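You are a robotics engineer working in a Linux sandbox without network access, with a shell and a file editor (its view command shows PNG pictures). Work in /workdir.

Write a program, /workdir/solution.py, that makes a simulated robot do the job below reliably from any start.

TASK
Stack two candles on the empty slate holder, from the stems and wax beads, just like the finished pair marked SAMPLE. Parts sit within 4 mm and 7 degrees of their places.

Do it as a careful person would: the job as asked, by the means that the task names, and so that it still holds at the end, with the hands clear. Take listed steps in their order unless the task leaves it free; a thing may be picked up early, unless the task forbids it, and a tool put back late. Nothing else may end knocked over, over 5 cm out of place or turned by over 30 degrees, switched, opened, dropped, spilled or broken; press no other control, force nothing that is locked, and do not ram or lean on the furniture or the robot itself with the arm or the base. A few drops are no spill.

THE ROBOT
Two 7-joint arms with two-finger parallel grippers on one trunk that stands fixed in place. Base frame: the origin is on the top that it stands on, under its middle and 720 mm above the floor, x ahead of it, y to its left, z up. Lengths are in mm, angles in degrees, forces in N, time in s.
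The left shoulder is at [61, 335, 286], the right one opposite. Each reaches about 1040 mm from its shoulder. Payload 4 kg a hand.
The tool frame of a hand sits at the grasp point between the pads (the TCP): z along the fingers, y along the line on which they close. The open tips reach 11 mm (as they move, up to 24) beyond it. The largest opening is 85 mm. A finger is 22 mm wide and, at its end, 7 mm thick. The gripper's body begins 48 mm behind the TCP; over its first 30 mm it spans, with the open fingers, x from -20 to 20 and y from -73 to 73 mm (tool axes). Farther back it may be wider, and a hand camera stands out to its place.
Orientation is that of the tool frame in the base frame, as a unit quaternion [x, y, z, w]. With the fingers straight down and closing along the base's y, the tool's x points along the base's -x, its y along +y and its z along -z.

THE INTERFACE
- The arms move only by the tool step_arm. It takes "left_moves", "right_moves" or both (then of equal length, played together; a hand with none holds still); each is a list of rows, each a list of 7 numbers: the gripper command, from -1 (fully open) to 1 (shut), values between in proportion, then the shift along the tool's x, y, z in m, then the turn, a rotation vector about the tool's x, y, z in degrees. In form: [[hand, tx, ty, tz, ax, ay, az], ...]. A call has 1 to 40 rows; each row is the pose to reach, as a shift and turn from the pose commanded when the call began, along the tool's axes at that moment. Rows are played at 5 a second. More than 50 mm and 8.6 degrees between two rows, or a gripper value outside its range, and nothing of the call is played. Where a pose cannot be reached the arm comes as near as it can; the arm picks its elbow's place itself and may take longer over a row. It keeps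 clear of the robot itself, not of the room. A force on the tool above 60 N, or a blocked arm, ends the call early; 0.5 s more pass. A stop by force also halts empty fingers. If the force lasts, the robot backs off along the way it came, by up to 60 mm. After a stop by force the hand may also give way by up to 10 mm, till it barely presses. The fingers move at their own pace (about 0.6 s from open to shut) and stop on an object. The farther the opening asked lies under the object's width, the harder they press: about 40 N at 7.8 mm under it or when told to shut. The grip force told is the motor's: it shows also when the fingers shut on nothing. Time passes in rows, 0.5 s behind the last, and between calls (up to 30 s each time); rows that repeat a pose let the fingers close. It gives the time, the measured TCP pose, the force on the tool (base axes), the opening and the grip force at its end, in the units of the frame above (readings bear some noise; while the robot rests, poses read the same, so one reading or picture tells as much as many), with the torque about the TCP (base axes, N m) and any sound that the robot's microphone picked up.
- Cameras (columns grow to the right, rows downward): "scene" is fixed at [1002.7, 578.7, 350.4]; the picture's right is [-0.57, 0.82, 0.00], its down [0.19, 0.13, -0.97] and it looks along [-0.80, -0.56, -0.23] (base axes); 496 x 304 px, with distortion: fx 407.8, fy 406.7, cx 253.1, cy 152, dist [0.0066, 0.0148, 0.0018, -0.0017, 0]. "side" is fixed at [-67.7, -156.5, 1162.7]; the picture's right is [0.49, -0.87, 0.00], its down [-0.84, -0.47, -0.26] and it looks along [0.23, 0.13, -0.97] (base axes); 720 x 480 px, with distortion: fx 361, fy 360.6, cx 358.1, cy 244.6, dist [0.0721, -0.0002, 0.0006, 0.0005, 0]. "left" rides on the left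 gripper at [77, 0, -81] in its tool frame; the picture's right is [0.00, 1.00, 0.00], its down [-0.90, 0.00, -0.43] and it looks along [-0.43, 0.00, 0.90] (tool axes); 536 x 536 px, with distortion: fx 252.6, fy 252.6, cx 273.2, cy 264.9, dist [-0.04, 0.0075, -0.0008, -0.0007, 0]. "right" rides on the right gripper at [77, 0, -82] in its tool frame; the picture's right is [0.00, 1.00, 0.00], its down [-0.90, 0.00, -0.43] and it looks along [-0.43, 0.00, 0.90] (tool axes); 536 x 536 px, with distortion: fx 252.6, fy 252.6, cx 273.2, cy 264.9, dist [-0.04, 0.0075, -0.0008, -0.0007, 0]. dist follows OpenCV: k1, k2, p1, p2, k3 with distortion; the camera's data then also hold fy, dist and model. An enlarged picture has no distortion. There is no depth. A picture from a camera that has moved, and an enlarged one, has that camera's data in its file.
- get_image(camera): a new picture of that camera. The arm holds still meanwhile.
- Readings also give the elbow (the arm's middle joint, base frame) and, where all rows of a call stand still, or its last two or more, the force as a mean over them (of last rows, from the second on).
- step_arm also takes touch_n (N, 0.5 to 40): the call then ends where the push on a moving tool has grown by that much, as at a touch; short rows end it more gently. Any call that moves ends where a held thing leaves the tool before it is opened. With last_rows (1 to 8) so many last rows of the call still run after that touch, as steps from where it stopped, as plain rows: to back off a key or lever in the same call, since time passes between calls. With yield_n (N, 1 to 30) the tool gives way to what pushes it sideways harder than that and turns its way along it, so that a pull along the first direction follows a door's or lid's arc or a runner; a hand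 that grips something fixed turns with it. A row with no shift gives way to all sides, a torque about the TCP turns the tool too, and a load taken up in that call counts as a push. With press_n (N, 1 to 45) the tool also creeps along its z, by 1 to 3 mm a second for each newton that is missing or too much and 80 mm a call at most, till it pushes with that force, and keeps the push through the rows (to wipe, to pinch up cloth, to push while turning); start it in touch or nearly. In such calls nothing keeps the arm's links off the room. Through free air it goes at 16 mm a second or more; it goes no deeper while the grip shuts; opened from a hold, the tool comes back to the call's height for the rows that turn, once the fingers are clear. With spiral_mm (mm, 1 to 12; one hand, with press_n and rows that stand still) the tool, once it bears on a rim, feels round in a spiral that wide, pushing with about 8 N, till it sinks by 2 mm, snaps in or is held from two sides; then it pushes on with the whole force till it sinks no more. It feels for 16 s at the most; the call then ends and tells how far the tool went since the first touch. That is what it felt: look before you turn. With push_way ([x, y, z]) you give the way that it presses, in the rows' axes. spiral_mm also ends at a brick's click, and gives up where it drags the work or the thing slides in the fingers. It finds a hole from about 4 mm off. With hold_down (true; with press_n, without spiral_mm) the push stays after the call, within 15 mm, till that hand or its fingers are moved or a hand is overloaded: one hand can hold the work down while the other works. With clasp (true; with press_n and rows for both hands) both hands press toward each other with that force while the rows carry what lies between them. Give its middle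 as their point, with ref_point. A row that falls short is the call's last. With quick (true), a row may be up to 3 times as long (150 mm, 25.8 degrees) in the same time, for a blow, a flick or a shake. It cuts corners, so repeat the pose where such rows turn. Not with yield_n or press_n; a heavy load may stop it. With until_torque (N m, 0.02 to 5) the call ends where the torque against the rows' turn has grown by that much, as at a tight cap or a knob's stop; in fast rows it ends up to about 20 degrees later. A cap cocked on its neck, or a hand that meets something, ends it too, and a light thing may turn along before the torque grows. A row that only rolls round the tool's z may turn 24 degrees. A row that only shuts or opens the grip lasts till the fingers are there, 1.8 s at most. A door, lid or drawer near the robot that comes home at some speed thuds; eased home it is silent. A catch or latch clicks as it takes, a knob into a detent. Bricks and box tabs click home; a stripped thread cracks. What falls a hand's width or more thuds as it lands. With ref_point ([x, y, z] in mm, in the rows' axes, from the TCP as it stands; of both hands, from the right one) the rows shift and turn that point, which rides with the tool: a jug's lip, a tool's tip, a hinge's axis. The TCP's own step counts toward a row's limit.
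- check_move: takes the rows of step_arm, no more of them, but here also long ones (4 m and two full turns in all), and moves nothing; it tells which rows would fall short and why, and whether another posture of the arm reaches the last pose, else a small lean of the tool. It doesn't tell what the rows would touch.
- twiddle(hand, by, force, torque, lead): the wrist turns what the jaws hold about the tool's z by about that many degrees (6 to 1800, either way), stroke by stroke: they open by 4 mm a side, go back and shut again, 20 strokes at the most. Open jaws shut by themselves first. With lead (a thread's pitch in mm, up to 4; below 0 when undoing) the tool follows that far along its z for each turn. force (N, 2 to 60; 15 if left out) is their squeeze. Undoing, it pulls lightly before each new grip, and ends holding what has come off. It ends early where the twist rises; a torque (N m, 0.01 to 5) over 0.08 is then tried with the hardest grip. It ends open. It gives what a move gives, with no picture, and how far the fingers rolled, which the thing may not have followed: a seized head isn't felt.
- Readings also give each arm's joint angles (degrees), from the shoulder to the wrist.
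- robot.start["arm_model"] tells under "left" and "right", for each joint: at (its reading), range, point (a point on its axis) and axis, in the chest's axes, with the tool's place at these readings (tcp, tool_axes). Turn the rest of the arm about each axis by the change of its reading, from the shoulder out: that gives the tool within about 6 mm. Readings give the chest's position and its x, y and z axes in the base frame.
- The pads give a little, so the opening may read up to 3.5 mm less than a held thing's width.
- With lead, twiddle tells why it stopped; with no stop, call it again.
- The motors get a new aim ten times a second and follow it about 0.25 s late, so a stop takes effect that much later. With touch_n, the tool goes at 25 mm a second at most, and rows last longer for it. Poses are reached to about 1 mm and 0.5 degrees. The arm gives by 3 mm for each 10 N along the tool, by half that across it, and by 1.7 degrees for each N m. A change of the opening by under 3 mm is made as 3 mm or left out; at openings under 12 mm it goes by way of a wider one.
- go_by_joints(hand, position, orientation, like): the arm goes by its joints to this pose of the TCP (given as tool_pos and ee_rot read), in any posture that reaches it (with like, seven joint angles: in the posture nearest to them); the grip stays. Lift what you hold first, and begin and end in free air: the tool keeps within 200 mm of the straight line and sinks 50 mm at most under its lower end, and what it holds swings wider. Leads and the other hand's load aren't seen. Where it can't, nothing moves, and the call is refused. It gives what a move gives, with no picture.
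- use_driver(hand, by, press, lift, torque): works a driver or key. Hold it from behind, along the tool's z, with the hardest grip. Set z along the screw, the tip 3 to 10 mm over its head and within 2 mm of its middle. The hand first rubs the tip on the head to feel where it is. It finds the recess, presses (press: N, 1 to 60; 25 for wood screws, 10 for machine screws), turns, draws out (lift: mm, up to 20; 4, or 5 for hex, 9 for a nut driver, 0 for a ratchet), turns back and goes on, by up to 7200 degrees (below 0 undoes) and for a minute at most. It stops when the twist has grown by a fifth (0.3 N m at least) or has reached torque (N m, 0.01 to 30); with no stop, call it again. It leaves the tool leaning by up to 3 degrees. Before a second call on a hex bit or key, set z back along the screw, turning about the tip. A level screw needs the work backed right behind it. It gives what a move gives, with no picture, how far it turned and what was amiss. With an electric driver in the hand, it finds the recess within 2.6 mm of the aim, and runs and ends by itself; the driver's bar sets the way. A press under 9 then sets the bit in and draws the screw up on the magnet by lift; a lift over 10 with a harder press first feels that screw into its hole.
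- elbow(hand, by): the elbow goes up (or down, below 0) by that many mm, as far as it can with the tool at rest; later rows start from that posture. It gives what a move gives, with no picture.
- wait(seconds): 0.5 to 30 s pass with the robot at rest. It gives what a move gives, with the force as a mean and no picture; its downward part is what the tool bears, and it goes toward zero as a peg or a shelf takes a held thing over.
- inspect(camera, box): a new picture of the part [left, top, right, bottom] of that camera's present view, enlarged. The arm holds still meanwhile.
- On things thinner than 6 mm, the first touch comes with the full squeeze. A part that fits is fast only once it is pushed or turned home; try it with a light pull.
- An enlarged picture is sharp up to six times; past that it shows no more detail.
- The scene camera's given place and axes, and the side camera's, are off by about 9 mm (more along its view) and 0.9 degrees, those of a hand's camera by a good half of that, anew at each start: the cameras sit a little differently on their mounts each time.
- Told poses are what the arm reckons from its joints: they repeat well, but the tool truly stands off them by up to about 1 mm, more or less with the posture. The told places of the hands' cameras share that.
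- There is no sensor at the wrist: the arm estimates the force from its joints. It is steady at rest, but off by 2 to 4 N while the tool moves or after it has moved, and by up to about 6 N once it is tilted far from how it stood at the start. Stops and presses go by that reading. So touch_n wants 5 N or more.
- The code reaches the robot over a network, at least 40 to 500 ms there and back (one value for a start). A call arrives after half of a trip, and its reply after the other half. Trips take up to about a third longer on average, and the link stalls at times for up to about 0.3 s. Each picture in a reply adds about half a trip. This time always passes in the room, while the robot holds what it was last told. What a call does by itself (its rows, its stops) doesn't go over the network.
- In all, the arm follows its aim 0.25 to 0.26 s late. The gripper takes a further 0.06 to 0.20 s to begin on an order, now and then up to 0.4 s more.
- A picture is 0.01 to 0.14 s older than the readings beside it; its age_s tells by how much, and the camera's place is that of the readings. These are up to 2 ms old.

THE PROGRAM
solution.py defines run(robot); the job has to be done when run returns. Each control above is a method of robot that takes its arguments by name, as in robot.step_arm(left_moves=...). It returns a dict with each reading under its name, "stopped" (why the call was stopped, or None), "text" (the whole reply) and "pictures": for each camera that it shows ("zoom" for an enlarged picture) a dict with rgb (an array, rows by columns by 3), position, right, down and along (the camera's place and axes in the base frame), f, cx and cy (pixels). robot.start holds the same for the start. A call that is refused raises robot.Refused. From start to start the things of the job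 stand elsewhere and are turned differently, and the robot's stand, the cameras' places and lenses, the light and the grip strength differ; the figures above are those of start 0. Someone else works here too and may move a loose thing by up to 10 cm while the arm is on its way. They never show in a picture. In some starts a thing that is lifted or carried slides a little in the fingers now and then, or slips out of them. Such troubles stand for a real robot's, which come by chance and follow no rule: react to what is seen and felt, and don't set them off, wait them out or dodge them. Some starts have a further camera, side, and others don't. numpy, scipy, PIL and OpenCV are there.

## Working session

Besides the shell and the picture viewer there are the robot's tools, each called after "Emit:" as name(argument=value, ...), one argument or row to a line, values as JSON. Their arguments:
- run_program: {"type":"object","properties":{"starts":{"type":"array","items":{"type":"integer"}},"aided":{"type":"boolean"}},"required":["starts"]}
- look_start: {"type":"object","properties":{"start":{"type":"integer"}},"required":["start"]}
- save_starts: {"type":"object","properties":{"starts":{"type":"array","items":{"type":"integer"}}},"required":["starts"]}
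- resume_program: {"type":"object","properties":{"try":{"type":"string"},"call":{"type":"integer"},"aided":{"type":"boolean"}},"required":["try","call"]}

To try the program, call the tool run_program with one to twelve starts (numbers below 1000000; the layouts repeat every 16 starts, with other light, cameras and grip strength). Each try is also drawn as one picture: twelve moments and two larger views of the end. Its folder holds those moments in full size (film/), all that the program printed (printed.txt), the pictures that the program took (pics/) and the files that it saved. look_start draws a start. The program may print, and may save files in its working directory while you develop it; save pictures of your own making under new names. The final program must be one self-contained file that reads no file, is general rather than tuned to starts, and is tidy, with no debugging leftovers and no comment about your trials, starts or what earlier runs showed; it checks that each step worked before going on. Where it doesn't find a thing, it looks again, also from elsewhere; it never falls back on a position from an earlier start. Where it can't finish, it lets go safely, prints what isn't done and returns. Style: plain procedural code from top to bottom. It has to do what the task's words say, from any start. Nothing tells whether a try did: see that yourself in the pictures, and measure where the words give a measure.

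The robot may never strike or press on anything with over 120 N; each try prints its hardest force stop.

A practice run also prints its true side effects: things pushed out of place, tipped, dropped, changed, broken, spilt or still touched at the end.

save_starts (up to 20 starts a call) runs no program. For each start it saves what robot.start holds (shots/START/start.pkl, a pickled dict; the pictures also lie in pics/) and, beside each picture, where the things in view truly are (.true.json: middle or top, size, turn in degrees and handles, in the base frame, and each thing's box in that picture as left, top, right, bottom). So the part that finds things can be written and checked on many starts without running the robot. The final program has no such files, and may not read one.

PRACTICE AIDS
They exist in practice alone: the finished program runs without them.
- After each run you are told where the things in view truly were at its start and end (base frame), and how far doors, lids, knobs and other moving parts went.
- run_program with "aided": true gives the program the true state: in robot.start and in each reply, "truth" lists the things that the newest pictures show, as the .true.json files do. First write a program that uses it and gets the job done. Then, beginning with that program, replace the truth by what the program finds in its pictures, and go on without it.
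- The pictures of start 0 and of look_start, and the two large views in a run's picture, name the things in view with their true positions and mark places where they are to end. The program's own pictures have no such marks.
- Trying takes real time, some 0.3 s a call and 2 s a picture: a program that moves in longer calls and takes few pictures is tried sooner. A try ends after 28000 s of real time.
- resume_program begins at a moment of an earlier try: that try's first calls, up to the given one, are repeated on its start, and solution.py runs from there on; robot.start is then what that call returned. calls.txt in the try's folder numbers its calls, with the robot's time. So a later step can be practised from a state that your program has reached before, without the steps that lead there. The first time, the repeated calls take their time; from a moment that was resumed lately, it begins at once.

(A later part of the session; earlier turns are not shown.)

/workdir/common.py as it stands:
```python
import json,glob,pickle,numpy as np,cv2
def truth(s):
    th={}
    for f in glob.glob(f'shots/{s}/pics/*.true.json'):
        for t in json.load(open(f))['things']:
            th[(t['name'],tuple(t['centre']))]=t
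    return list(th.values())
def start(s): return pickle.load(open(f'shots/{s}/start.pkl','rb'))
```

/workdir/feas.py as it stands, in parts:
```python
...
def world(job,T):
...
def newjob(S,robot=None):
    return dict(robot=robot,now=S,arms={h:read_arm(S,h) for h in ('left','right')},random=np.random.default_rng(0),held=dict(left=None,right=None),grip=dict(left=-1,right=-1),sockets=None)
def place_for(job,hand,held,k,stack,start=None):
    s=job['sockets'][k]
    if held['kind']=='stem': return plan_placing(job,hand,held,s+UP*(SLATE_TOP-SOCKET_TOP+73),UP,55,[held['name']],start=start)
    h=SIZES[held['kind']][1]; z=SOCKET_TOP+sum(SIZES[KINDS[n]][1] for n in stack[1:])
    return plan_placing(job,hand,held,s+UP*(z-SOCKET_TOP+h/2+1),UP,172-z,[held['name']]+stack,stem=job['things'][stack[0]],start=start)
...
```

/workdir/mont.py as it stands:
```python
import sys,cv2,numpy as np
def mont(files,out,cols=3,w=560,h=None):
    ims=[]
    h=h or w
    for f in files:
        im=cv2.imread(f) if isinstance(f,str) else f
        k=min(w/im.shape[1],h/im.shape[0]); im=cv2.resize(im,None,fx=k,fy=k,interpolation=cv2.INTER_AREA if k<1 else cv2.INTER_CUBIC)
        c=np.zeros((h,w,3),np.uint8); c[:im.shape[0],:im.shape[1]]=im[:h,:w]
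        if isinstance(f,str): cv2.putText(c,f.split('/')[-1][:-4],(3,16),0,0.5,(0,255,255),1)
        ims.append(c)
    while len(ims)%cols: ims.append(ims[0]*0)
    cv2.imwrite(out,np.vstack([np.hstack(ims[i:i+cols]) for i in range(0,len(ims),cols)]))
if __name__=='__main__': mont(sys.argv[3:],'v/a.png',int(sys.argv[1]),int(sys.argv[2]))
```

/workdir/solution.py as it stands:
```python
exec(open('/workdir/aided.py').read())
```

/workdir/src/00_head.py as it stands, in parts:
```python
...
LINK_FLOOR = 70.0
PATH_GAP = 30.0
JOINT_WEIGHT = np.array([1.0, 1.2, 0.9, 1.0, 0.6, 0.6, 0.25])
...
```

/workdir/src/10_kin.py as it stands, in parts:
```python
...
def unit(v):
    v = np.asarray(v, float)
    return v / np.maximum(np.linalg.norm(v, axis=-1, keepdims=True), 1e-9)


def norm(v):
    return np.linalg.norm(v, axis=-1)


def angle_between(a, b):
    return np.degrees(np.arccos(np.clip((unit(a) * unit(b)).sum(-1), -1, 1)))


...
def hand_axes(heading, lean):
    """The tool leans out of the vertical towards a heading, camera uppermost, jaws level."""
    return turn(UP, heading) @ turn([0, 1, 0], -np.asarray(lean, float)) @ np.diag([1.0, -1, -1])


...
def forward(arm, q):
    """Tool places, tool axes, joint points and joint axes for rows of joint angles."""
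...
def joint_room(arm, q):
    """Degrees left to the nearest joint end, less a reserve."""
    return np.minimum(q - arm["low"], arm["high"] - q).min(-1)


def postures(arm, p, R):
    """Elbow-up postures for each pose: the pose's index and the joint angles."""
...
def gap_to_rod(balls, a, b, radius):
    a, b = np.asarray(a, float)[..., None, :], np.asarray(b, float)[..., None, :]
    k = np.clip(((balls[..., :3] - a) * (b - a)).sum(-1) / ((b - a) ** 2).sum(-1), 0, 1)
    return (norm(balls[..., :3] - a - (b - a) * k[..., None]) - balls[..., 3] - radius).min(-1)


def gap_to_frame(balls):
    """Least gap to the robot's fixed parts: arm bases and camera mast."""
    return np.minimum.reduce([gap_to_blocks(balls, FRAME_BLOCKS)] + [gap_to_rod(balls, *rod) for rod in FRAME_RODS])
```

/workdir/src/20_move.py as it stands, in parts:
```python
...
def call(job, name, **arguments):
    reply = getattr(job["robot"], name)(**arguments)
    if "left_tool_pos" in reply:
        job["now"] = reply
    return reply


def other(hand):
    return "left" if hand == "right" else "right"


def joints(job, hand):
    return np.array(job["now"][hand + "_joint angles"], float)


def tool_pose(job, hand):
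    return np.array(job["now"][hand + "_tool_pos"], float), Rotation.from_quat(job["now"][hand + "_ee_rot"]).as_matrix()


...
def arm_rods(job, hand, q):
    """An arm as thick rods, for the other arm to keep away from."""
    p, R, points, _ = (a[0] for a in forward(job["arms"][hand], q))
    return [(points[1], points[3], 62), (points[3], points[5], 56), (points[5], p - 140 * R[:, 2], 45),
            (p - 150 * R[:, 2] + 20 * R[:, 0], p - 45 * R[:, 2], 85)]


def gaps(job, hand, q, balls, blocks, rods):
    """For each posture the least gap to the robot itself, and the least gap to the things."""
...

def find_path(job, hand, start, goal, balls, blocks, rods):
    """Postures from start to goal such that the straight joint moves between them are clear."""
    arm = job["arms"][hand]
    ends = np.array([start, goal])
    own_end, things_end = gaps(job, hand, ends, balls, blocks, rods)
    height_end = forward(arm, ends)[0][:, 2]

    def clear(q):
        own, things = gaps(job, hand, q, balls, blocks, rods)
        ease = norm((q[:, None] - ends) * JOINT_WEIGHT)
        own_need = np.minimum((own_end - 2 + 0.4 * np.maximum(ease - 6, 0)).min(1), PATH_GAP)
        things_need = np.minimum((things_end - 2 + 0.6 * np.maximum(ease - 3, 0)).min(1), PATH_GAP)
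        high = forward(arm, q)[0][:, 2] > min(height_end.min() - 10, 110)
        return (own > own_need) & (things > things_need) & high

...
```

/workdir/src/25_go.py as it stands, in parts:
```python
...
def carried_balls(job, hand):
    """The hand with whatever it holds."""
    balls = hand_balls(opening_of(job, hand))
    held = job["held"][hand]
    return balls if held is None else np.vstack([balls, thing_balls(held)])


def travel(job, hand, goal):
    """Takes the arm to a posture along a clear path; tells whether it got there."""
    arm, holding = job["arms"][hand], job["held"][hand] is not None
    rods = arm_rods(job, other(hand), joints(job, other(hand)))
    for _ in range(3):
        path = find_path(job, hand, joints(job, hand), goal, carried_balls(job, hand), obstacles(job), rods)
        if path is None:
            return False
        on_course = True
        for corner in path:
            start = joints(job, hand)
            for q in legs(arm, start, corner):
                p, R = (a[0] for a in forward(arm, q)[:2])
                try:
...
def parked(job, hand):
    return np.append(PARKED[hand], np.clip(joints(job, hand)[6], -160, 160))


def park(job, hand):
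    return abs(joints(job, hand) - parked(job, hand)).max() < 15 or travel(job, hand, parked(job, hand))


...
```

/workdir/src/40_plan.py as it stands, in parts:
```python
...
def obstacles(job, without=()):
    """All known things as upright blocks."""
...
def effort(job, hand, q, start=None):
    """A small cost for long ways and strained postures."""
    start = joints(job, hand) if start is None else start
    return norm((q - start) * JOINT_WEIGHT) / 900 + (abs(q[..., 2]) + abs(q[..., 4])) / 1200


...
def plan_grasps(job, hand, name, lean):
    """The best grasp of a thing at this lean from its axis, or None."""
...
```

```bash
cd /workdir; cat > t1.py <<'E'
exec(open('feas.py').read().split("if __name__")[0])
S=start(4); job=newjob(S); world(job,truth(4)); job['now']=dict(S)
job['now']['right_joint angles']=[-50,5,0,100,0,75,137]; job['now']['left_joint angles']=[100,28,0,101,33,66,-126]; job['now']['left_opening']=38
stack=['stem0','blue','pink','yellow','green']
z=34
for n in stack:
    th=job['things'][n]; h=SIZES[th['kind']][1]
    th['centre']=np.array([*job['sockets'][0][:2],z+h/2 if n!='stem0' else 87]); z+=h*(n!='stem0')
for hand in ('right','left'):
  for lean in (0,15,32,45):
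    g=plan_grasps(job,hand,'red',lean); print(hand,lean,g and (g['posture'].round(),g['room'],g['worth']))
g=plan_grasps(job,'left','red',32); job['held']['left']=g['held']; job['things']['red']['centre']=None
job['now']['left_joint angles']=g['posture']
pl=place_for(job,'left',g['held'],0,stack); print(pl['posture'].round())
rods=arm_rods(job,'right',joints(job,'right'))
print(gaps(job,'left',np.array([joints(job,'left'),pl['posture']]),carried_balls(job,'left'),obstacles(job),rods))
for i in range(5):
    t=time.time(); p=find_path(job,'left',joints(job,'left'),pl['posture'],carried_balls(job,'left'),obstacles(job),rods); print(p and np.round(p),time.time()-t)
E
python t1.py
```

```text
right 0 None
right 15 None
right 32 (array([-142.,   28.,   31.,  136.,   -2.,   50., -154.]), np.float64(1.0), np.float64(0.8282181133320656))
right 45 (array([-125.,   37.,   25.,  134.,    8.,   53., -157.]), np.float64(1.0), np.float64(0.8394692681124887))
left 0 None
left 15 None
left 32 (array([137.,  64.,  51.,  63., -15.,  60., -74.]), np.float64(1.0), np.float64(0.8477975661248434))
left 45 (array([139.,  59.,  35.,  75.,  21.,  45., -95.]), np.float64(1.0), np.float64(0.8756994555147429))
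[ 109.   37.   23.   86.   12.   79. -130.]
(array([32.32051759, 37.90153409]), array([76.01200381, 13.01919541]))
None 0.6196625232696533
None 0.6657755374908447
None 0.604790449142456
None 0.558452844619751
None 0.5630333423614502
```

```bash
cd /workdir; python - <<'E'
s=open('src/20_move.py').read()
i=s.index('def find_path')
s=s[:i]+'''def find_path(job, hand, start, goal, balls):
    """Postures from start to goal such that the straight joint moves between them are clear."""
    arm, ends, blocks = job["arms"][hand], np.array([start, goal]), obstacles(job)
    rods = arm_rods(job, other(hand), joints(job, other(hand)))
    own_end, things_end = gaps(job, hand, ends, balls, blocks, rods)
    lowest = min(forward(arm, ends)[0][:, 2].min() - 10, 110)

    def clear_share(a, b, margin):
        """How much of each straight move from a row of a to a row of b is clear."""
        a, b = np.broadcast_arrays(np.atleast_2d(a), np.atleast_2d(b))
        counts = (norm((b - a) * JOINT_WEIGHT) / 2.5).astype(int) + 1
        done, alive = np.zeros(len(a), int), np.arange(len(a))
        while len(alive):
            k = np.minimum((done[alive, None] + np.arange(1, 9)) / counts[alive, None], 1)
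            q = (a[alive, None] + (b - a)[alive, None] * k[..., None]).reshape(-1, 7)
            own, things = gaps(job, hand, q, balls, blocks, rods)
            away = norm((q[:, None] - ends) * JOINT_WEIGHT)
            good = own > np.minimum((own_end - 2 + 0.4 * np.maximum(away - 6, 0)).min(1), margin)
            good &= things > np.minimum((things_end - 2 + 0.6 * np.maximum(away - 3, 0)).min(1), margin)
            good &= forward(arm, q)[0][:, 2] > lowest
            run = np.cumprod(good.reshape(-1, 8), 1).sum(1)
            done[alive] += run
            alive = alive[(run == 8) & (done[alive] < counts[alive])]
        return np.minimum(done / counts, 1)

    if clear_share(start, goal, PATH_GAPS[0])[0] == 1:
        return [goal]
    trees = [([start], [-1]), ([goal], [-1])]
    for attempt, margin in enumerate(np.repeat(PATH_GAPS, 8)):
        aims = start + (goal - start) * job["random"].random((24, 1)) + job["random"].normal(size=(24, 7)) * (10 + 3 * attempt)
        aims, tips = np.clip(aims, arm["low"], arm["high"]), []
        for nodes, parents in trees[::1 if attempt % 2 else -1]:
            known = np.array(nodes)
            nearest = norm((aims[:, None] - known) * JOINT_WEIGHT).argmin(1)
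            share = clear_share(known[nearest], aims, margin)
            aims = known[nearest] + (aims - known[nearest]) * share[:, None]
            tips.append(len(nodes) + np.arange(len(aims)))
            nodes += list(aims)
            parents += list(nearest)
        if (share == 1).any():
            halves = [[], []]
            for half, (nodes, parents), tip in zip(halves, trees, tips[::1 if attempt % 2 else -1]):
                at = tip[(share == 1).argmax()]
                while at >= 0:
                    half.append(nodes[at])
                    at = parents[at]
            rest, path = halves[0][::-1] + halves[1][1:], []
            while len(rest) > 1:
                reach = np.flatnonzero(clear_share(rest[0], rest[1:], margin) == 1)
                rest = rest[(reach[-1] if len(reach) else 0) + 1:]
                path.append(rest[0])
            return path
    return None
'''
open('src/20_move.py','w').write(s)
s=open('src/00_head.py').read().replace('PATH_GAP = 30.0','PATH_GAPS = [30.0, 24.0, 18.0]'); open('src/00_head.py','w').write(s)
s=open('src/25_go.py').read()
s=s.replace('''    rods = arm_rods(job, other(hand), joints(job, other(hand)))
    for _ in range(3):
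        path = find_path(job, hand, joints(job, hand), goal, carried_balls(job, hand), obstacles(job), rods)''','''    for _ in range(3):
        path = find_path(job, hand, joints(job, hand), goal, carried_balls(job, hand))''')
open('src/25_go.py','w').write(s)
s=open('t1.py').read().replace("carried_balls(job,'left'),obstacles(job),rods); print(p","carried_balls(job,'left')); print(p"); open('t1.py','w').write(s)
E
python t1.py
```

```text
right 0 None
right 15 None
right 32 (array([-142.,   28.,   31.,  136.,   -2.,   50., -154.]), np.float64(1.0), np.float64(0.8282181133320656))
right 45 (array([-125.,   37.,   25.,  134.,    8.,   53., -157.]), np.float64(1.0), np.float64(0.8394692681124887))
left 0 None
left 15 None
left 32 (array([137.,  64.,  51.,  63., -15.,  60., -74.]), np.float64(1.0), np.float64(0.8477975661248434))
left 45 (array([139.,  59.,  35.,  75.,  21.,  45., -95.]), np.float64(1.0), np.float64(0.8756994555147429))
[ 109.   37.   23.   86.   12.   79. -130.]
(array([32.32051759, 37.90153409]), array([76.01200381, 13.01919541]))
[[ 161.    5.    8.  118.  -12.   36.  -13.]
 [ 110.  -17.  -49.  108.   39.   90.  -72.]
 [ 100.   13.   52.  111.   46.  111.  -96.]
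 [ 109.   37.   23.   86.   12.   79. -130.]] 1.1149382591247559
[[ 154.   13.   13.  109.   -3.   64. -114.]
 [ 140.  -25.   10.   92.    6.  111. -167.]
 [ 105.   28.   41.   91.   25.   70. -109.]
 [ 109.   37.   23.   86.   12.   79. -130.]] 0.6279258728027344
None 1.1118216514587402
[[ 162.   22.   39.   89.  -16.  104.  -69.]
 [ 142.   -0.  -16.  107.    2.   83.  -36.]
 [  82.  -23.  -35.  138.   -6.   60.   21.]
 [ 109.   18.   49.   84.   23.   67. -148.]
 [ 109.   37.   23.   86.   12.   79. -130.]] 0.8551337718963623
[[ 159.   16.   30.  108.    1.   47. -161.]
 [ 163.    7.   36.  116.  -10.  104. -133.]
 [ 153.   -4.   37.  136.  -18.   65. -126.]
 [ 139.   12.   38.  135.  -23.   53. -162.]
 [ 134.   11.   40.  142.  -29.   54. -163.]
 [ 101.   27.   28.  111.  -13.   75. -122.]
 [  99.   29.   17.   76.    9.   72. -115.]
 [ 109.   37.   23.   86.   12.   79. -130.]] 0.9518985748291016
```

```bash
cd /workdir; cat > src/45_view.py <<'E'


def plan_view(job, hand, target, distance, heading, slant):
    """A posture in which the hand's camera has a free view of the target, from about this heading and slant."""
    arm, (mount, mount_axes) = job["arms"][hand], job["mounts"][hand]
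    sight = mount_axes @ unit([0, -0.12, 1])
    turns, slants = (a.ravel() for a in np.meshgrid(np.arange(-180, 180, 15.0), [-16.0, -8, 0, 8, 16]))
    R = hand_axes(heading + turns, slant + slants - np.degrees(np.arctan2(sight[0], sight[2])))
    eye = target - R @ sight * distance
    index, q = postures(arm, eye - R @ mount, R)
    if not len(index):
        return None
    rods = arm_rods(job, other(hand), parked(job, other(hand)))
    own, things = gaps(job, hand, q, carried_balls(job, hand), obstacles(job), rods)
    line = target + (eye[index] - target)[:, None] * np.linspace(0.1, 1, 14)[:, None]
    line = np.concatenate([line, np.zeros(line.shape[:2] + (1,))], 2)
    points = forward(arm, q)[2]
    in_sight = np.minimum(gap_to_frame(line), gap_to_rod(line, points[:, 1], points[:, 3], 50))
    worth = np.minimum(in_sight, 60) / 100 - abs(turns[index]) / 120 - abs(slants[index]) / 50 - effort(job, hand, q)
    worth[(np.minimum(own, things) < 33) | (in_sight < 12) | (joint_room(arm, q) < 4)] = -9
    return q[worth.argmax()] if worth.max() > -9 else None
E
cat > collect.py <<'E'
import sys,pickle; sys.path.insert(0,'/workdir')
exec(open('/workdir/feas.py').read().split("if __name__")[0]); exec(open('/workdir/src/45_view.py').read())
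SURVEY=[("left",[340,150,0],390,20,14),("left",[340,150,0],390,-120,14),("left",[130,-80,0],390,-30,14),("left",[130,-80,0],390,-170,14),("left",[-60,175,70],380,175,42),
("right",[130,-80,0],390,20,14),("right",[130,-80,0],390,160,14),("right",[-60,175,70],430,135,42),("right",[-130,-250,0],390,150,14),("right",[-150,-400,0],390,-120,14),("right",[-150,-400,0],390,120,14)]
def setup(S,robot=None):
    job=newjob(S,robot); job['things']={}; job['boards']=[]; job['fixtures']=[[0,0,0,2000,2000,0,0,165]]; job['mounts']={}
    for hand in ('left','right'):
        c=S['pictures'][hand]; p,R=tool_pose(job,hand)
        job['mounts'][hand]=(R.T@(c['position']-p),R.T@np.column_stack([c['right'],c['down'],c['along']]))
    return job
def run(robot):
    job=setup(robot.start,robot); log=[]
    for hand,target,distance,heading,slant in SURVEY:
        park(job,other(hand))
        q=plan_view(job,hand,np.array(target,float),distance,heading,slant)
        ok=q is not None and travel(job,hand,q)
        r=call(job,'get_image',camera=hand)
        print(hand,target,ok,joints(job,hand).round(),job['now']['time_s'])
        log.append(dict(hand=hand,full=r['pictures'][hand],truth=r.get('truth'),now={k:v for k,v in job['now'].items() if k not in('pictures','truth','text')}))
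    pickle.dump(log,open('log.pkl','wb'))
if __name__=='__main__' and len(sys.argv)>1 and sys.argv[1]=='dry':
    job=setup(dict(start(4)))
    for hand,target,distance,heading,slant in SURVEY:
        job['now'][other(hand)+'_joint angles']=parked(job,other(hand))
        t=time.time(); q=plan_view(job,hand,np.array(target,float),distance,heading,slant)
        if q is None: print(hand,target,None); continue
        p,R=(a[0] for a in forward(job['arms'][hand],q)[:2]); eye=p+R@job['mounts'][hand][0]; d=target-eye
        path=find_path(job,hand,joints(job,hand),q,carried_balls(job,hand))
        print(hand,target,q.round(),eye.round(),np.degrees(np.arctan2(R[1,0],R[0,0])).round(),heading,angle_between(d,-UP).round(),path and len(path),round(time.time()-t,1))
        job['now'][hand+'_joint angles']=q
E
python collect.py dry
```

```text
left [340, 150, 0] [  87.    2.    0.  122.   33.   70. -122.] [252. 117. 378.] 20.0 20 14.0 1 0.1
left [340, 150, 0] [ -9.  21.   0.  98. -25.  84. 137.] [387. 232. 378.] -120.0 -120 14.0 1 0.1
left [130, -80, 0] [106.  -1.  -0. 117.  27.  54. -75.] [101. -52. 388.] -45.0 -30 6.0 1 0.1
left [130, -80, 0] [ 46.  30.   0.  83. -27.  88. 130.] [223. -63. 378.] -170.0 -170 14.0 1 0.1
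left [-60, 175, 70] [ 10.  35. -26. 109. -15.  93. 153.] [193. 153. 352.] 175.0 175 42.0 1 0.0
right [130, -80, 0] [  42.  -21.  -77.  124.   13.   66. -103.] [  41. -113.  378.] 20.0 20 14.0 1 0.1
right [130, -80, 0] [ 25.  14.   0. 108. -22.  84. 143.] [ 219. -112.  378.] 160.0 160 14.0 1 0.1
right [-60, 175, 70] [ 28.  14.   0. 131. -60.  75. 146.] [144. -28. 390.] 135.0 135 42.0 1 0.0
right [-130, -250, 0] [ 88.   3.   0. 121. -22.  82. 145.] [ -63. -183.  378.] -135.0 150 14.0 2 0.1
right [-150, -400, 0] [124.  -2.  -0. 126. -24.  80. 141.] [-126. -309.  378.] -105.0 -120 14.0 1 0.1
right [-150, -400, 0] [-103.    8.    0.  115.   22.   83. -145.] [-103. -482.  378.] 120.0 120 14.0 1 0.1
```

```bash
cd /workdir; python - <<'E'
s=open('collect.py').read()
s=s.replace('("right",[-130,-250,0],390,150,14),("right",[-150,-400,0],390,-120,14),("right",[-150,-400,0],390,120,14)]','("right",[-150,-400,0],390,-120,14),("right",[-150,-400,0],390,120,14),("right",[-130,-250,0],390,100,14)]')
open('collect.py','w').write(s)
E
python collect.py dry | tail -4; echo "exec(open('/workdir/collect.py').read())" > solution.py
```

```text
right [-60, 175, 70] [ 28.  14.   0. 131. -60.  75. 146.] [144. -28. 390.] 135.0 135 42.0 1 0.0
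right [-150, -400, 0] [124.  -2.  -0. 126. -24.  80. 141.] [-126. -309.  378.] -105.0 -120 14.0 2 0.1
right [-150, -400, 0] [-103.    8.    0.  115.   22.   83. -145.] [-103. -482.  378.] 120.0 120 14.0 1 0.1
right [-130, -250, 0] [-126.   -3.   -0.  127.   23.   81. -143.] [-113. -343.  378.] 100.0 100 14.0 1 0.1
```

Emit:
run_program(
  starts=[16,17,18,19,20,21,22,23],
  aided=true,
)

```text
start 16: the program ran to its end; ended at 113 s after 39 calls; force stops 0; side effects: none; picture: runs/011_start16/film.png
truly, at the start (base frame, mm): slate holder middle [121.0, -109.0, 17.0], turned -163.0 degrees; wax stem middle [-180.0, -304.0, 79.0], turned 135.0 degrees; wax stem middle [304.0, 180.0, 79.0], turned 135.0 degrees; blue wax bead middle [430.0, 199.0, 8.0], turned -72.0 degrees; pink wax bead middle [-165.0, -430.0, 14.0], turned -139.0 degrees; yellow wax bead middle [-89.0, -167.0, 16.0], turned -162.0 degrees; green wax bead middle [118.0, 114.0, 11.0], turned 31.0 degrees; red wax bead middle [-37.0, -388.0, 13.0], turned 37.0 degrees; purple wax bead middle [-139.0, -334.0, 16.0], turned 138.0 degrees; orange wax bead middle [211.0, 218.0, 11.0], turned -169.0 degrees; white wax bead middle [239.0, 109.0, 14.0], turned 54.0 degrees; teal wax bead middle [-243.0, -296.0, 14.0], turned 50.0 degrees; brown wax bead middle [318.0, 30.0, 19.0], turned -109.0 degrees; right bead board middle [276.0, 92.0, 15.0], turned 45.0 degrees
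truly, at the end (base frame, mm): slate holder middle [121.0, -109.0, 17.0], turned -163.0 degrees; wax stem middle [-180.0, -304.0, 79.0], turned 135.0 degrees; wax stem middle [304.0, 180.0, 79.0], turned 135.0 degrees; blue wax bead middle [430.0, 199.0, 8.0], turned -72.0 degrees; pink wax bead middle [-165.0, -430.0, 14.0], turned -139.0 degrees; yellow wax bead middle [-89.0, -167.0, 16.0], turned -162.0 degrees; green wax bead middle [118.0, 114.0, 11.0], turned 31.0 degrees; red wax bead middle [-37.0, -388.0, 13.0], turned 37.0 degrees; purple wax bead middle [-139.0, -334.0, 16.0], turned 138.0 degrees; orange wax bead middle [211.0, 218.0, 11.0], turned -169.0 degrees; white wax bead middle [239.0, 109.0, 14.0], turned 54.0 degrees; teal wax bead middle [-243.0, -296.0, 14.0], turned 50.0 degrees; brown wax bead middle [318.0, 30.0, 19.0], turned -109.0 degrees; left bead board middle [-92.0, -276.0, 15.0], turned 45.0 degrees; sticky-footed wick middle [-354.0, -425.0, 37.0], turned 135.0 degrees; sticky-footed wick middle [-387.0, -457.0, 37.0], turned 135.0 degrees
left [340, 150, 0] True [  88.    2.    1.  122.   33.   70. -123.] 10.0
left [340, 150, 0] True [-10.  21.  -1.  98. -24.  84. 136.] 24.6
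left [130, -80, 0] True [ 92.   0. -13. 117.  27.  54. -75.] 36.9
left [130, -80, 0] True [ 44.  30.  -2.  82. -26.  87. 129.] 48.8
left [-60, 175, 70] True [  9.  35. -27. 109. -14.  92. 152.] 51.2
right [130, -80, 0] True [ 41. -23. -75. 124.  11.  65. -99.] 69.6
right [130, -80, 0] True [ 22.  14.  -3. 108. -22.  83. 142.] 83.4
right [-60, 175, 70] True [ 26.  14.  -2. 131. -59.  75. 146.] 86.2
right [-150, -400, 0] True [108.  -2. -15. 126. -24.  80. 141.] 92.8
right [-150, -400, 0] True [ -96.    8.    8.  115.   21.   82. -144.] 111.2
right [-130, -250, 0] True [-111.   -3.   14.  127.   24.   81. -144.] 113.2

start 17: the program ran to its end; ended at 133 s after 40 calls; force stops 0; side effects: none; picture: runs/011_start17/film.png
truly, at the start (base frame, mm): slate holder middle [117.0, -155.0, 17.0], turned -11.0 degrees; wax stem middle [-180.0, -304.0, 79.0], turned 135.0 degrees; wax stem middle [304.0, 180.0, 79.0], turned 135.0 degrees; blue wax bead middle [441.0, 171.0, 8.0], turned -65.0 degrees; pink wax bead middle [-91.0, -475.0, 14.0], turned 125.0 degrees; yellow wax bead middle [-94.0, -170.0, 16.0], turned -98.0 degrees; green wax bead middle [118.0, 31.0, 11.0], turned 98.0 degrees; red wax bead middle [-156.0, -355.0, 19.0], turned -132.0 degrees; purple wax bead middle [-18.0, -238.0, 16.0], turned -51.0 degrees; orange wax bead middle [223.0, 218.0, 11.0], turned -96.0 degrees; white wax bead middle [252.0, -49.0, 13.0], turned -175.0 degrees; teal wax bead middle [-140.0, -226.0, 20.0], turned 16.0 degrees; brown wax bead middle [305.0, 62.0, 19.0], turned 135.0 degrees; right bead board middle [276.0, 92.0, 15.0], turned 45.0 degrees
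truly, at the end (base frame, mm): slate holder middle [117.0, -155.0, 17.0], turned -11.0 degrees; wax stem middle [-180.0, -304.0, 79.0], turned 135.0 degrees; wax stem middle [304.0, 180.0, 79.0], turned 135.0 degrees; blue wax bead middle [441.0, 171.0, 8.0], turned -65.0 degrees; pink wax bead middle [-91.0, -475.0, 14.0], turned 125.0 degrees; yellow wax bead middle [-94.0, -170.0, 16.0], turned -98.0 degrees; green wax bead middle [118.0, 31.0, 11.0], turned 98.0 degrees; red wax bead middle [-156.0, -355.0, 19.0], turned -132.0 degrees; purple wax bead middle [-18.0, -238.0, 16.0], turned -51.0 degrees; orange wax bead middle [223.0, 218.0, 11.0], turned -96.0 degrees; white wax bead middle [252.0, -49.0, 13.0], turned -175.0 degrees; teal wax bead middle [-140.0, -226.0, 20.0], turned 16.0 degrees; brown wax bead middle [305.0, 62.0, 19.0], turned 135.0 degrees; left bead board middle [-92.0, -276.0, 15.0], turned 45.0 degrees; sticky-footed wick middle [-354.0, -425.0, 37.0], turned 135.0 degrees; sticky-footed wick middle [-387.0, -457.0, 37.0], turned 135.0 degrees
left [340, 150, 0] True [  76.    3.  -12.  121.   34.   70. -123.] 20.6
left [340, 150, 0] True [-11.  21.  -3.  98. -24.  84. 136.] 36.0
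left [130, -80, 0] True [ 88.  -0. -18. 117.  27.  54. -75.] 49.0
left [130, -80, 0] True [ 44.  30.  -3.  82. -26.  87. 129.] 61.6
left [-60, 175, 70] True [  9.  35. -27. 109. -15.  93. 152.] 64.5
right [130, -80, 0] True [ 40. -23. -76. 124.  11.  65. -99.] 85.2
right [130, -80, 0] True [ 22.  14.  -3. 108. -22.  83. 142.] 99.7
right [-60, 175, 70] True [ 26.  14.  -2. 131. -59.  75. 145.] 102.9
right [-150, -400, 0] True [120.  -2.  -4. 126. -24.  80. 141.] 110.4
right [-150, -400, 0] True [ -99.    8.    4.  115.   21.   82. -144.] 129.9
right [-130, -250, 0] True [-124.   -3.    2.  126.   23.   81. -143.] 132.3

start 18: the program ran to its end; ended at 119 s after 39 calls; force stops 0; side effects: none; picture: runs/011_start18/film.png
truly, at the start (base frame, mm): slate holder middle [131.0, -136.0, 17.0], turned 18.0 degrees; wax stem middle [-180.0, -304.0, 79.0], turned 135.0 degrees; wax stem middle [304.0, 180.0, 79.0], turned 135.0 degrees; blue wax bead middle [399.0, 216.0, 8.0], turned 28.0 degrees; pink wax bead middle [-177.0, -421.0, 14.0], turned -31.0 degrees; yellow wax bead middle [-67.0, -161.0, 16.0], turned -172.0 degrees; green wax bead middle [194.0, 117.0, 17.0], turned -50.0 degrees; red wax bead middle [-55.0, -367.0, 16.0], turned -71.0 degrees; purple wax bead middle [-12.0, -264.0, 16.0], turned -50.0 degrees; orange wax bead middle [217.0, 182.0, 11.0], turned 100.0 degrees; white wax bead middle [241.0, 26.0, 14.0], turned 132.0 degrees; teal wax bead middle [-248.0, -225.0, 14.0], turned -162.0 degrees; brown wax bead middle [339.0, 29.0, 17.0], turned -171.0 degrees; right bead board middle [276.0, 92.0, 15.0], turned 45.0 degrees
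truly, at the end (base frame, mm): slate holder middle [131.0, -136.0, 17.0], turned 18.0 degrees; wax stem middle [-180.0, -304.0, 79.0], turned 135.0 degrees; wax stem middle [304.0, 180.0, 79.0], turned 135.0 degrees; blue wax bead middle [399.0, 216.0, 8.0], turned 28.0 degrees; pink wax bead middle [-177.0, -421.0, 14.0], turned -31.0 degrees; yellow wax bead middle [-67.0, -161.0, 16.0], turned -172.0 degrees; green wax bead middle [194.0, 117.0, 17.0], turned -50.0 degrees; red wax bead middle [-55.0, -367.0, 16.0], turned -71.0 degrees; purple wax bead middle [-12.0, -264.0, 16.0], turned -50.0 degrees; orange wax bead middle [217.0, 182.0, 11.0], turned 100.0 degrees; white wax bead middle [241.0, 26.0, 14.0], turned 132.0 degrees; teal wax bead middle [-248.0, -225.0, 14.0], turned -162.0 degrees; brown wax bead middle [339.0, 29.0, 17.0], turned -171.0 degrees; left bead board middle [-92.0, -276.0, 15.0], turned 45.0 degrees; sticky-footed wick middle [-354.0, -425.0, 37.0], turned 135.0 degrees; sticky-footed wick middle [-387.0, -457.0, 37.0], turned 135.0 degrees
left [340, 150, 0] True [  89.    2.    3.  122.   33.   70. -122.] 9.8
left [340, 150, 0] True [-11.  21.  -2.  98. -24.  84. 136.] 24.9
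left [130, -80, 0] True [ 88.  -0. -17. 117.  27.  54. -75.] 37.7
left [130, -80, 0] True [ 45.  30.  -1.  83. -26.  87. 130.] 50.2
left [-60, 175, 70] True [  9.  35. -27. 109. -14.  92. 152.] 53.1
right [130, -80, 0] True [ 40. -23. -76. 124.  11.  65. -99.] 72.5
right [130, -80, 0] True [ 22.  14.  -3. 107. -22.  83. 142.] 86.9
right [-60, 175, 70] True [ 26.  14.  -2. 131. -59.  74. 145.] 90.0
right [-150, -400, 0] True [111.  -2. -12. 126. -24.  80. 141.] 97.3
right [-150, -400, 0] True [ -99.    8.    4.  115.   21.   82. -144.] 116.6
right [-130, -250, 0] True [-121.   -3.    5.  127.   23.   81. -143.] 118.8

start 19: the program ran to its end; ended at 117 s after 39 calls; force stops 0; side effects: none; picture: runs/011_start19/film.png
truly, at the start (base frame, mm): slate holder middle [91.0, -90.0, 17.0], turned 61.0 degrees; wax stem middle [-180.0, -304.0, 79.0], turned 135.0 degrees; wax stem middle [304.0, 180.0, 79.0], turned 135.0 degrees; blue wax bead middle [457.0, 105.0, 8.0], turned 9.0 degrees; pink wax bead middle [-45.0, -360.0, 16.0], turned 140.0 degrees; yellow wax bead middle [-69.0, -161.0, 16.0], turned -43.0 degrees; green wax bead middle [170.0, 174.0, 11.0], turned -145.0 degrees; red wax bead middle [-134.0, -471.0, 13.0], turned -25.0 degrees; purple wax bead middle [12.0, -230.0, 16.0], turned 98.0 degrees; orange wax bead middle [214.0, 130.0, 17.0], turned 167.0 degrees; white wax bead middle [287.0, -20.0, 12.0], turned -15.0 degrees; teal wax bead middle [-163.0, -182.0, 14.0], turned 100.0 degrees; brown wax bead middle [255.0, 71.0, 19.0], turned -141.0 degrees; right bead board middle [276.0, 92.0, 15.0], turned 45.0 degrees
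truly, at the end (base frame, mm): slate holder middle [91.0, -90.0, 17.0], turned 61.0 degrees; wax stem middle [-180.0, -304.0, 79.0], turned 135.0 degrees; wax stem middle [304.0, 180.0, 79.0], turned 135.0 degrees; blue wax bead middle [457.0, 105.0, 8.0], turned 9.0 degrees; pink wax bead middle [-45.0, -360.0, 16.0], turned 140.0 degrees; yellow wax bead middle [-69.0, -161.0, 16.0], turned -43.0 degrees; green wax bead middle [170.0, 174.0, 11.0], turned -145.0 degrees; red wax bead middle [-134.0, -471.0, 13.0], turned -25.0 degrees; purple wax bead middle [12.0, -230.0, 16.0], turned 98.0 degrees; orange wax bead middle [214.0, 130.0, 17.0], turned 167.0 degrees; white wax bead middle [287.0, -20.0, 12.0], turned -15.0 degrees; teal wax bead middle [-163.0, -182.0, 14.0], turned 100.0 degrees; brown wax bead middle [255.0, 71.0, 19.0], turned -141.0 degrees; left bead board middle [-92.0, -276.0, 15.0], turned 45.0 degrees; sticky-footed wick middle [-354.0, -425.0, 37.0], turned 135.0 degrees; sticky-footed wick middle [-387.0, -457.0, 37.0], turned 135.0 degrees
left [340, 150, 0] True [  87.    2.    1.  122.   33.   70. -122.] 9.2
left [340, 150, 0] True [-10.  21.  -2.  98. -24.  84. 136.] 24.3
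left [130, -80, 0] True [ 89.  -0. -16. 117.  27.  54. -75.] 37.0
left [130, -80, 0] True [ 44.  30.  -2.  83. -25.  87. 129.] 49.2
left [-60, 175, 70] True [  9.  35. -27. 109. -14.  92. 152.] 52.0
right [130, -80, 0] True [ 41. -23. -76. 124.  11.  65. -99.] 71.0
right [130, -80, 0] True [ 22.  14.  -3. 108. -22.  83. 142.] 85.3
right [-60, 175, 70] True [ 27.  14.  -1. 131. -59.  75. 145.] 88.3
right [-150, -400, 0] True [111.  -2. -13. 126. -24.  80. 141.] 95.4
right [-150, -400, 0] True [ -98.    8.    5.  116.   21.   82. -144.] 114.5
right [-130, -250, 0] True [-124.   -3.    2.  127.   23.   81. -143.] 116.8

start 20: the program ran to its end; ended at 120 s after 41 calls; force stops 0; side effects: none; picture: runs/011_start20/film.png
truly, at the start (base frame, mm): slate holder middle [184.0, -42.0, 17.0], turned 46.0 degrees; wax stem middle [-109.0, -233.0, 79.0], turned 135.0 degrees; wax stem middle [368.0, 248.0, 79.0], turned 133.0 degrees; blue wax bead middle [476.0, 237.0, 8.0], turned 23.0 degrees; pink wax bead middle [-13.0, -229.0, 20.0], turned 178.0 degrees; yellow wax bead middle [33.0, -97.0, 16.0], turned 141.0 degrees; green wax bead middle [278.0, 279.0, 11.0], turned 68.0 degrees; red wax bead middle [-72.0, -318.0, 19.0], turned 118.0 degrees; purple wax bead middle [94.0, -211.0, 14.0], turned 129.0 degrees; orange wax bead middle [210.0, 147.0, 17.0], turned -100.0 degrees; white wax bead middle [319.0, 31.0, 13.0], turned -65.0 degrees; teal wax bead middle [-190.0, -205.0, 14.0], turned -34.0 degrees; brown wax bead middle [406.0, 289.0, 15.0], turned -32.0 degrees; right bead board middle [337.0, 161.0, 15.0], turned 43.0 degrees
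truly, at the end (base frame, mm): slate holder middle [184.0, -42.0, 17.0], turned 46.0 degrees; wax stem middle [-109.0, -233.0, 79.0], turned 135.0 degrees; wax stem middle [368.0, 248.0, 79.0], turned 133.0 degrees; blue wax bead middle [476.0, 237.0, 8.0], turned 23.0 degrees; pink wax bead middle [-13.0, -229.0, 20.0], turned 178.0 degrees; yellow wax bead middle [33.0, -97.0, 16.0], turned 141.0 degrees; green wax bead middle [278.0, 279.0, 11.0], turned 68.0 degrees; red wax bead middle [-72.0, -318.0, 19.0], turned 118.0 degrees; purple wax bead middle [94.0, -211.0, 14.0], turned 129.0 degrees; orange wax bead middle [210.0, 147.0, 17.0], turned -100.0 degrees; white wax bead middle [319.0, 31.0, 13.0], turned -65.0 degrees; teal wax bead middle [-190.0, -205.0, 14.0], turned -34.0 degrees; brown wax bead middle [406.0, 289.0, 15.0], turned -32.0 degrees; sticky-footed wick middle [-284.0, -354.0, 37.0], turned 135.0 degrees; left bead board middle [-21.0, -205.0, 15.0], turned 45.0 degrees; sticky-footed wick middle [-316.0, -387.0, 37.0], turned 135.0 degrees
left [340, 150, 0] True [  81.    3.   -7.  122.   34.   70. -123.] 14.5
left [340, 150, 0] True [-11.  21.  -3.  98. -24.  84. 136.] 29.3
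left [130, -80, 0] True [ 85.  -0. -20. 117.  27.  53. -75.] 41.8
left [130, -80, 0] True [ 45.  30.  -2.  82. -26.  88. 129.] 53.9
left [-60, 175, 70] True [  9.  35. -27. 109. -14.  92. 152.] 56.5
right [130, -80, 0] True [ 41. -23. -76. 124.  11.  65. -99.] 75.5
right [130, -80, 0] True [ 23.  14.  -2. 108. -22.  83. 142.] 89.6
right [-60, 175, 70] True [ 27.  14.  -1. 131. -60.  75. 145.] 92.5
right [-150, -400, 0] True [110.  -2. -13. 126. -25.  80. 141.] 99.3
right [-150, -400, 0] True [ -98.    8.    6.  115.   21.   82. -144.] 118.0
right [-130, -250, 0] True [-123.   -3.    3.  127.   23.   81. -143.] 120.1

start 21: the program ran to its end; ended at 126 s after 41 calls; force stops 0; side effects: none; picture: runs/011_start21/film.png
truly, at the start (base frame, mm): slate holder middle [104.0, -115.0, 17.0], turned 49.0 degrees; wax stem middle [-180.0, -304.0, 79.0], turned 135.0 degrees; wax stem middle [307.0, 177.0, 79.0], turned 140.0 degrees; blue wax bead middle [355.0, 159.0, 14.0], turned -37.0 degrees; pink wax bead middle [-62.0, -409.0, 14.0], turned -71.0 degrees; yellow wax bead middle [-75.0, -221.0, 16.0], turned -175.0 degrees; green wax bead middle [112.0, 97.0, 11.0], turned 108.0 degrees; red wax bead middle [-158.0, -373.0, 19.0], turned -35.0 degrees; purple wax bead middle [-56.0, -136.0, 14.0], turned 37.0 degrees; orange wax bead middle [154.0, 148.0, 11.0], turned 161.0 degrees; white wax bead middle [247.0, -26.0, 14.0], turned 110.0 degrees; teal wax bead middle [-223.0, -197.0, 14.0], turned 27.0 degrees; brown wax bead middle [302.0, 38.0, 19.0], turned -41.0 degrees; right bead board middle [287.0, 87.0, 15.0], turned 50.0 degrees
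truly, at the end (base frame, mm): slate holder middle [104.0, -115.0, 17.0], turned 49.0 degrees; wax stem middle [-180.0, -304.0, 79.0], turned 135.0 degrees; wax stem middle [307.0, 177.0, 79.0], turned 140.0 degrees; blue wax bead middle [355.0, 159.0, 14.0], turned -37.0 degrees; pink wax bead middle [-62.0, -409.0, 14.0], turned -71.0 degrees; yellow wax bead middle [-75.0, -221.0, 16.0], turned -175.0 degrees; green wax bead middle [112.0, 97.0, 11.0], turned 108.0 degrees; red wax bead middle [-158.0, -373.0, 19.0], turned -35.0 degrees; purple wax bead middle [-56.0, -136.0, 14.0], turned 37.0 degrees; orange wax bead middle [154.0, 148.0, 11.0], turned 161.0 degrees; white wax bead middle [247.0, -26.0, 14.0], turned 110.0 degrees; teal wax bead middle [-223.0, -197.0, 14.0], turned 27.0 degrees; brown wax bead middle [302.0, 38.0, 19.0], turned -41.0 degrees; left bead board middle [-92.0, -276.0, 15.0], turned 45.0 degrees; sticky-footed wick middle [-354.0, -425.0, 37.0], turned 135.0 degrees; sticky-footed wick middle [-387.0, -457.0, 37.0], turned 135.0 degrees
left [340, 150, 0] True [  21.   14.  -76.  120.   42.   79. -135.] 20.8
left [340, 150, 0] True [-11.  21.  -3.  98. -24.  84. 136.] 36.8
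left [130, -80, 0] True [ 88.  -0. -18. 117.  27.  54. -75.] 49.0
left [130, -80, 0] True [ 44.  30.  -3.  82. -25.  87. 129.] 60.9
left [-60, 175, 70] True [  9.  35. -27. 109. -15.  92. 152.] 63.3
right [130, -80, 0] True [  40.  -23.  -76.  124.   11.   65. -100.] 82.2
right [130, -80, 0] True [ 23.  14.  -2. 108. -22.  83. 142.] 96.0
right [-60, 175, 70] True [ 27.  14.  -1. 131. -60.  75. 145.] 98.8
right [-150, -400, 0] True [109.  -2. -14. 126. -24.  80. 141.] 105.3
right [-150, -400, 0] True [ -99.    8.    4.  116.   21.   82. -145.] 123.6
right [-130, -250, 0] True [-122.   -2.    4.  127.   23.   81. -143.] 125.7

start 22: the program ran to its end; ended at 116 s after 39 calls; force stops 0; side effects: none; picture: runs/011_start22/film.png
truly, at the start (base frame, mm): slate holder middle [132.0, -136.0, 17.0], turned 36.0 degrees; wax stem middle [-180.0, -304.0, 79.0], turned 135.0 degrees; wax stem middle [295.0, 166.0, 79.0], turned 136.0 degrees; blue wax bead middle [417.0, 199.0, 8.0], turned 177.0 degrees; pink wax bead middle [-127.0, -478.0, 14.0], turned 97.0 degrees; yellow wax bead middle [-69.0, -214.0, 16.0], turned -83.0 degrees; green wax bead middle [146.0, 54.0, 17.0], turned 20.0 degrees; red wax bead middle [-102.0, -418.0, 16.0], turned -133.0 degrees; purple wax bead middle [-4.0, -247.0, 16.0], turned 135.0 degrees; orange wax bead middle [187.0, 160.0, 11.0], turned -75.0 degrees; white wax bead middle [258.0, -43.0, 14.0], turned 66.0 degrees; teal wax bead middle [-273.0, -316.0, 14.0], turned 113.0 degrees; brown wax bead middle [287.0, 79.0, 19.0], turned -87.0 degrees; right bead board middle [269.0, 78.0, 15.0], turned 46.0 degrees
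truly, at the end (base frame, mm): slate holder middle [132.0, -136.0, 17.0], turned 36.0 degrees; wax stem middle [-180.0, -304.0, 79.0], turned 135.0 degrees; wax stem middle [295.0, 166.0, 79.0], turned 136.0 degrees; blue wax bead middle [417.0, 199.0, 8.0], turned 177.0 degrees; pink wax bead middle [-127.0, -478.0, 14.0], turned 97.0 degrees; yellow wax bead middle [-69.0, -214.0, 16.0], turned -83.0 degrees; green wax bead middle [146.0, 54.0, 17.0], turned 20.0 degrees; red wax bead middle [-102.0, -418.0, 16.0], turned -133.0 degrees; purple wax bead middle [-4.0, -247.0, 16.0], turned 135.0 degrees; orange wax bead middle [187.0, 160.0, 11.0], turned -75.0 degrees; white wax bead middle [258.0, -43.0, 14.0], turned 66.0 degrees; teal wax bead middle [-273.0, -316.0, 14.0], turned 113.0 degrees; brown wax bead middle [287.0, 79.0, 19.0], turned -87.0 degrees; left bead board middle [-92.0, -276.0, 15.0], turned 45.0 degrees; sticky-footed wick middle [-354.0, -425.0, 37.0], turned 135.0 degrees; sticky-footed wick middle [-387.0, -457.0, 37.0], turned 135.0 degrees
left [340, 150, 0] True [  81.    3.   -7.  122.   34.   70. -123.] 9.4
left [340, 150, 0] True [-11.  21.  -3.  98. -24.  84. 136.] 24.3
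left [130, -80, 0] True [ 88.  -0. -18. 117.  26.  53. -74.] 36.8
left [130, -80, 0] True [ 44.  30.  -4.  82. -25.  87. 128.] 48.9
left [-60, 175, 70] True [  9.  35. -27. 109. -15.  92. 152.] 51.5
right [130, -80, 0] True [ 41. -23. -76. 124.  11.  65. -99.] 70.5
right [130, -80, 0] True [ 23.  14.  -2. 108. -22.  83. 142.] 84.6
right [-60, 175, 70] True [ 26.  15.  -2. 131. -60.  75. 146.] 87.5
right [-150, -400, 0] True [104.  -2. -20. 126. -24.  80. 142.] 94.4
right [-150, -400, 0] True [-100.    8.    3.  116.   22.   82. -145.] 113.2
right [-130, -250, 0] True [-122.   -3.    4.  127.   23.   81. -143.] 115.3

start 23: the program ran to its end; ended at 143 s after 40 calls; force stops 0; side effects: none; picture: runs/011_start23/film.png
truly, at the start (base frame, mm): slate holder middle [129.0, -143.0, 17.0], turned 46.0 degrees; wax stem middle [-180.0, -304.0, 79.0], turned 135.0 degrees; wax stem middle [293.0, 170.0, 79.0], turned 134.0 degrees; blue wax bead middle [382.0, 224.0, 8.0], turned 59.0 degrees; pink wax bead middle [-83.0, -341.0, 20.0], turned 75.0 degrees; yellow wax bead middle [-67.0, -158.0, 16.0], turned -52.0 degrees; green wax bead middle [138.0, 79.0, 15.0], turned 111.0 degrees; red wax bead middle [-199.0, -411.0, 13.0], turned -135.0 degrees; purple wax bead middle [-4.0, -247.0, 16.0], turned 135.0 degrees; orange wax bead middle [178.0, 125.0, 14.0], turned -119.0 degrees; white wax bead middle [236.0, -23.0, 14.0], turned 160.0 degrees; teal wax bead middle [-226.0, -206.0, 14.0], turned 56.0 degrees; brown wax bead middle [324.0, 52.0, 19.0], turned -89.0 degrees; right bead board middle [263.0, 83.0, 15.0], turned 44.0 degrees
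truly, at the end (base frame, mm): slate holder middle [129.0, -143.0, 17.0], turned 46.0 degrees; wax stem middle [-180.0, -304.0, 79.0], turned 135.0 degrees; wax stem middle [293.0, 170.0, 79.0], turned 134.0 degrees; blue wax bead middle [382.0, 224.0, 8.0], turned 59.0 degrees; pink wax bead middle [-83.0, -341.0, 20.0], turned 75.0 degrees; yellow wax bead middle [-67.0, -158.0, 16.0], turned -52.0 degrees; green wax bead middle [138.0, 79.0, 15.0], turned 111.0 degrees; red wax bead middle [-199.0, -411.0, 13.0], turned -135.0 degrees; purple wax bead middle [-4.0, -247.0, 16.0], turned 135.0 degrees; orange wax bead middle [178.0, 125.0, 14.0], turned -119.0 degrees; white wax bead middle [236.0, -23.0, 14.0], turned 160.0 degrees; teal wax bead middle [-226.0, -206.0, 14.0], turned 56.0 degrees; brown wax bead middle [324.0, 52.0, 19.0], turned -89.0 degrees; left bead board middle [-92.0, -276.0, 15.0], turned 45.0 degrees; sticky-footed wick middle [-354.0, -425.0, 37.0], turned 135.0 degrees; sticky-footed wick middle [-387.0, -457.0, 37.0], turned 135.0 degrees
left [340, 150, 0] True [  73.    3.  -14.  121.   34.   70. -123.] 23.6
left [340, 150, 0] True [-11.  21.  -3.  98. -24.  84. 136.] 39.6
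left [130, -80, 0] True [ 86.  -0. -19. 117.  26.  54. -74.] 53.3
left [130, -80, 0] True [ 44.  30.  -3.  83. -25.  87. 129.] 66.5
left [-60, 175, 70] True [  9.  35. -27. 109. -15.  92. 152.] 70.0
right [130, -80, 0] True [  41.  -23.  -76.  124.   11.   65. -100.] 91.0
right [130, -80, 0] True [ 23.  14.  -2. 108. -22.  83. 142.] 106.1
right [-60, 175, 70] True [ 27.  14.  -1. 130. -59.  75. 145.] 109.8
right [-150, -400, 0] True [110.  -2. -14. 126. -24.  80. 141.] 118.2
right [-150, -400, 0] True [ -99.    8.    4.  116.   21.   82. -145.] 139.0
right [-130, -250, 0] True [-122.   -3.    4.  127.   23.   81. -143.] 141.8
```

```bash
cd /workdir
python -c "
import pickle,cv2
from mont import mont
L=pickle.load(open('runs/011_start18/log.pkl','rb'))
mont([l['full']['rgb'][...,::-1].copy() for l in L],'v/a.png',4,480)
ims=[]
for s in range(16,24):
    L=pickle.load(open(f'runs/011_start{s}/log.pkl','rb'))
    ims+=[L[3]['full']['rgb'][:400,:,::-1].copy(),L[6]['full']['rgb'][:400,:,::-1].copy()]
mont(ims,'v/b.png',4,480,360)
"
```

```text
(no output)
```

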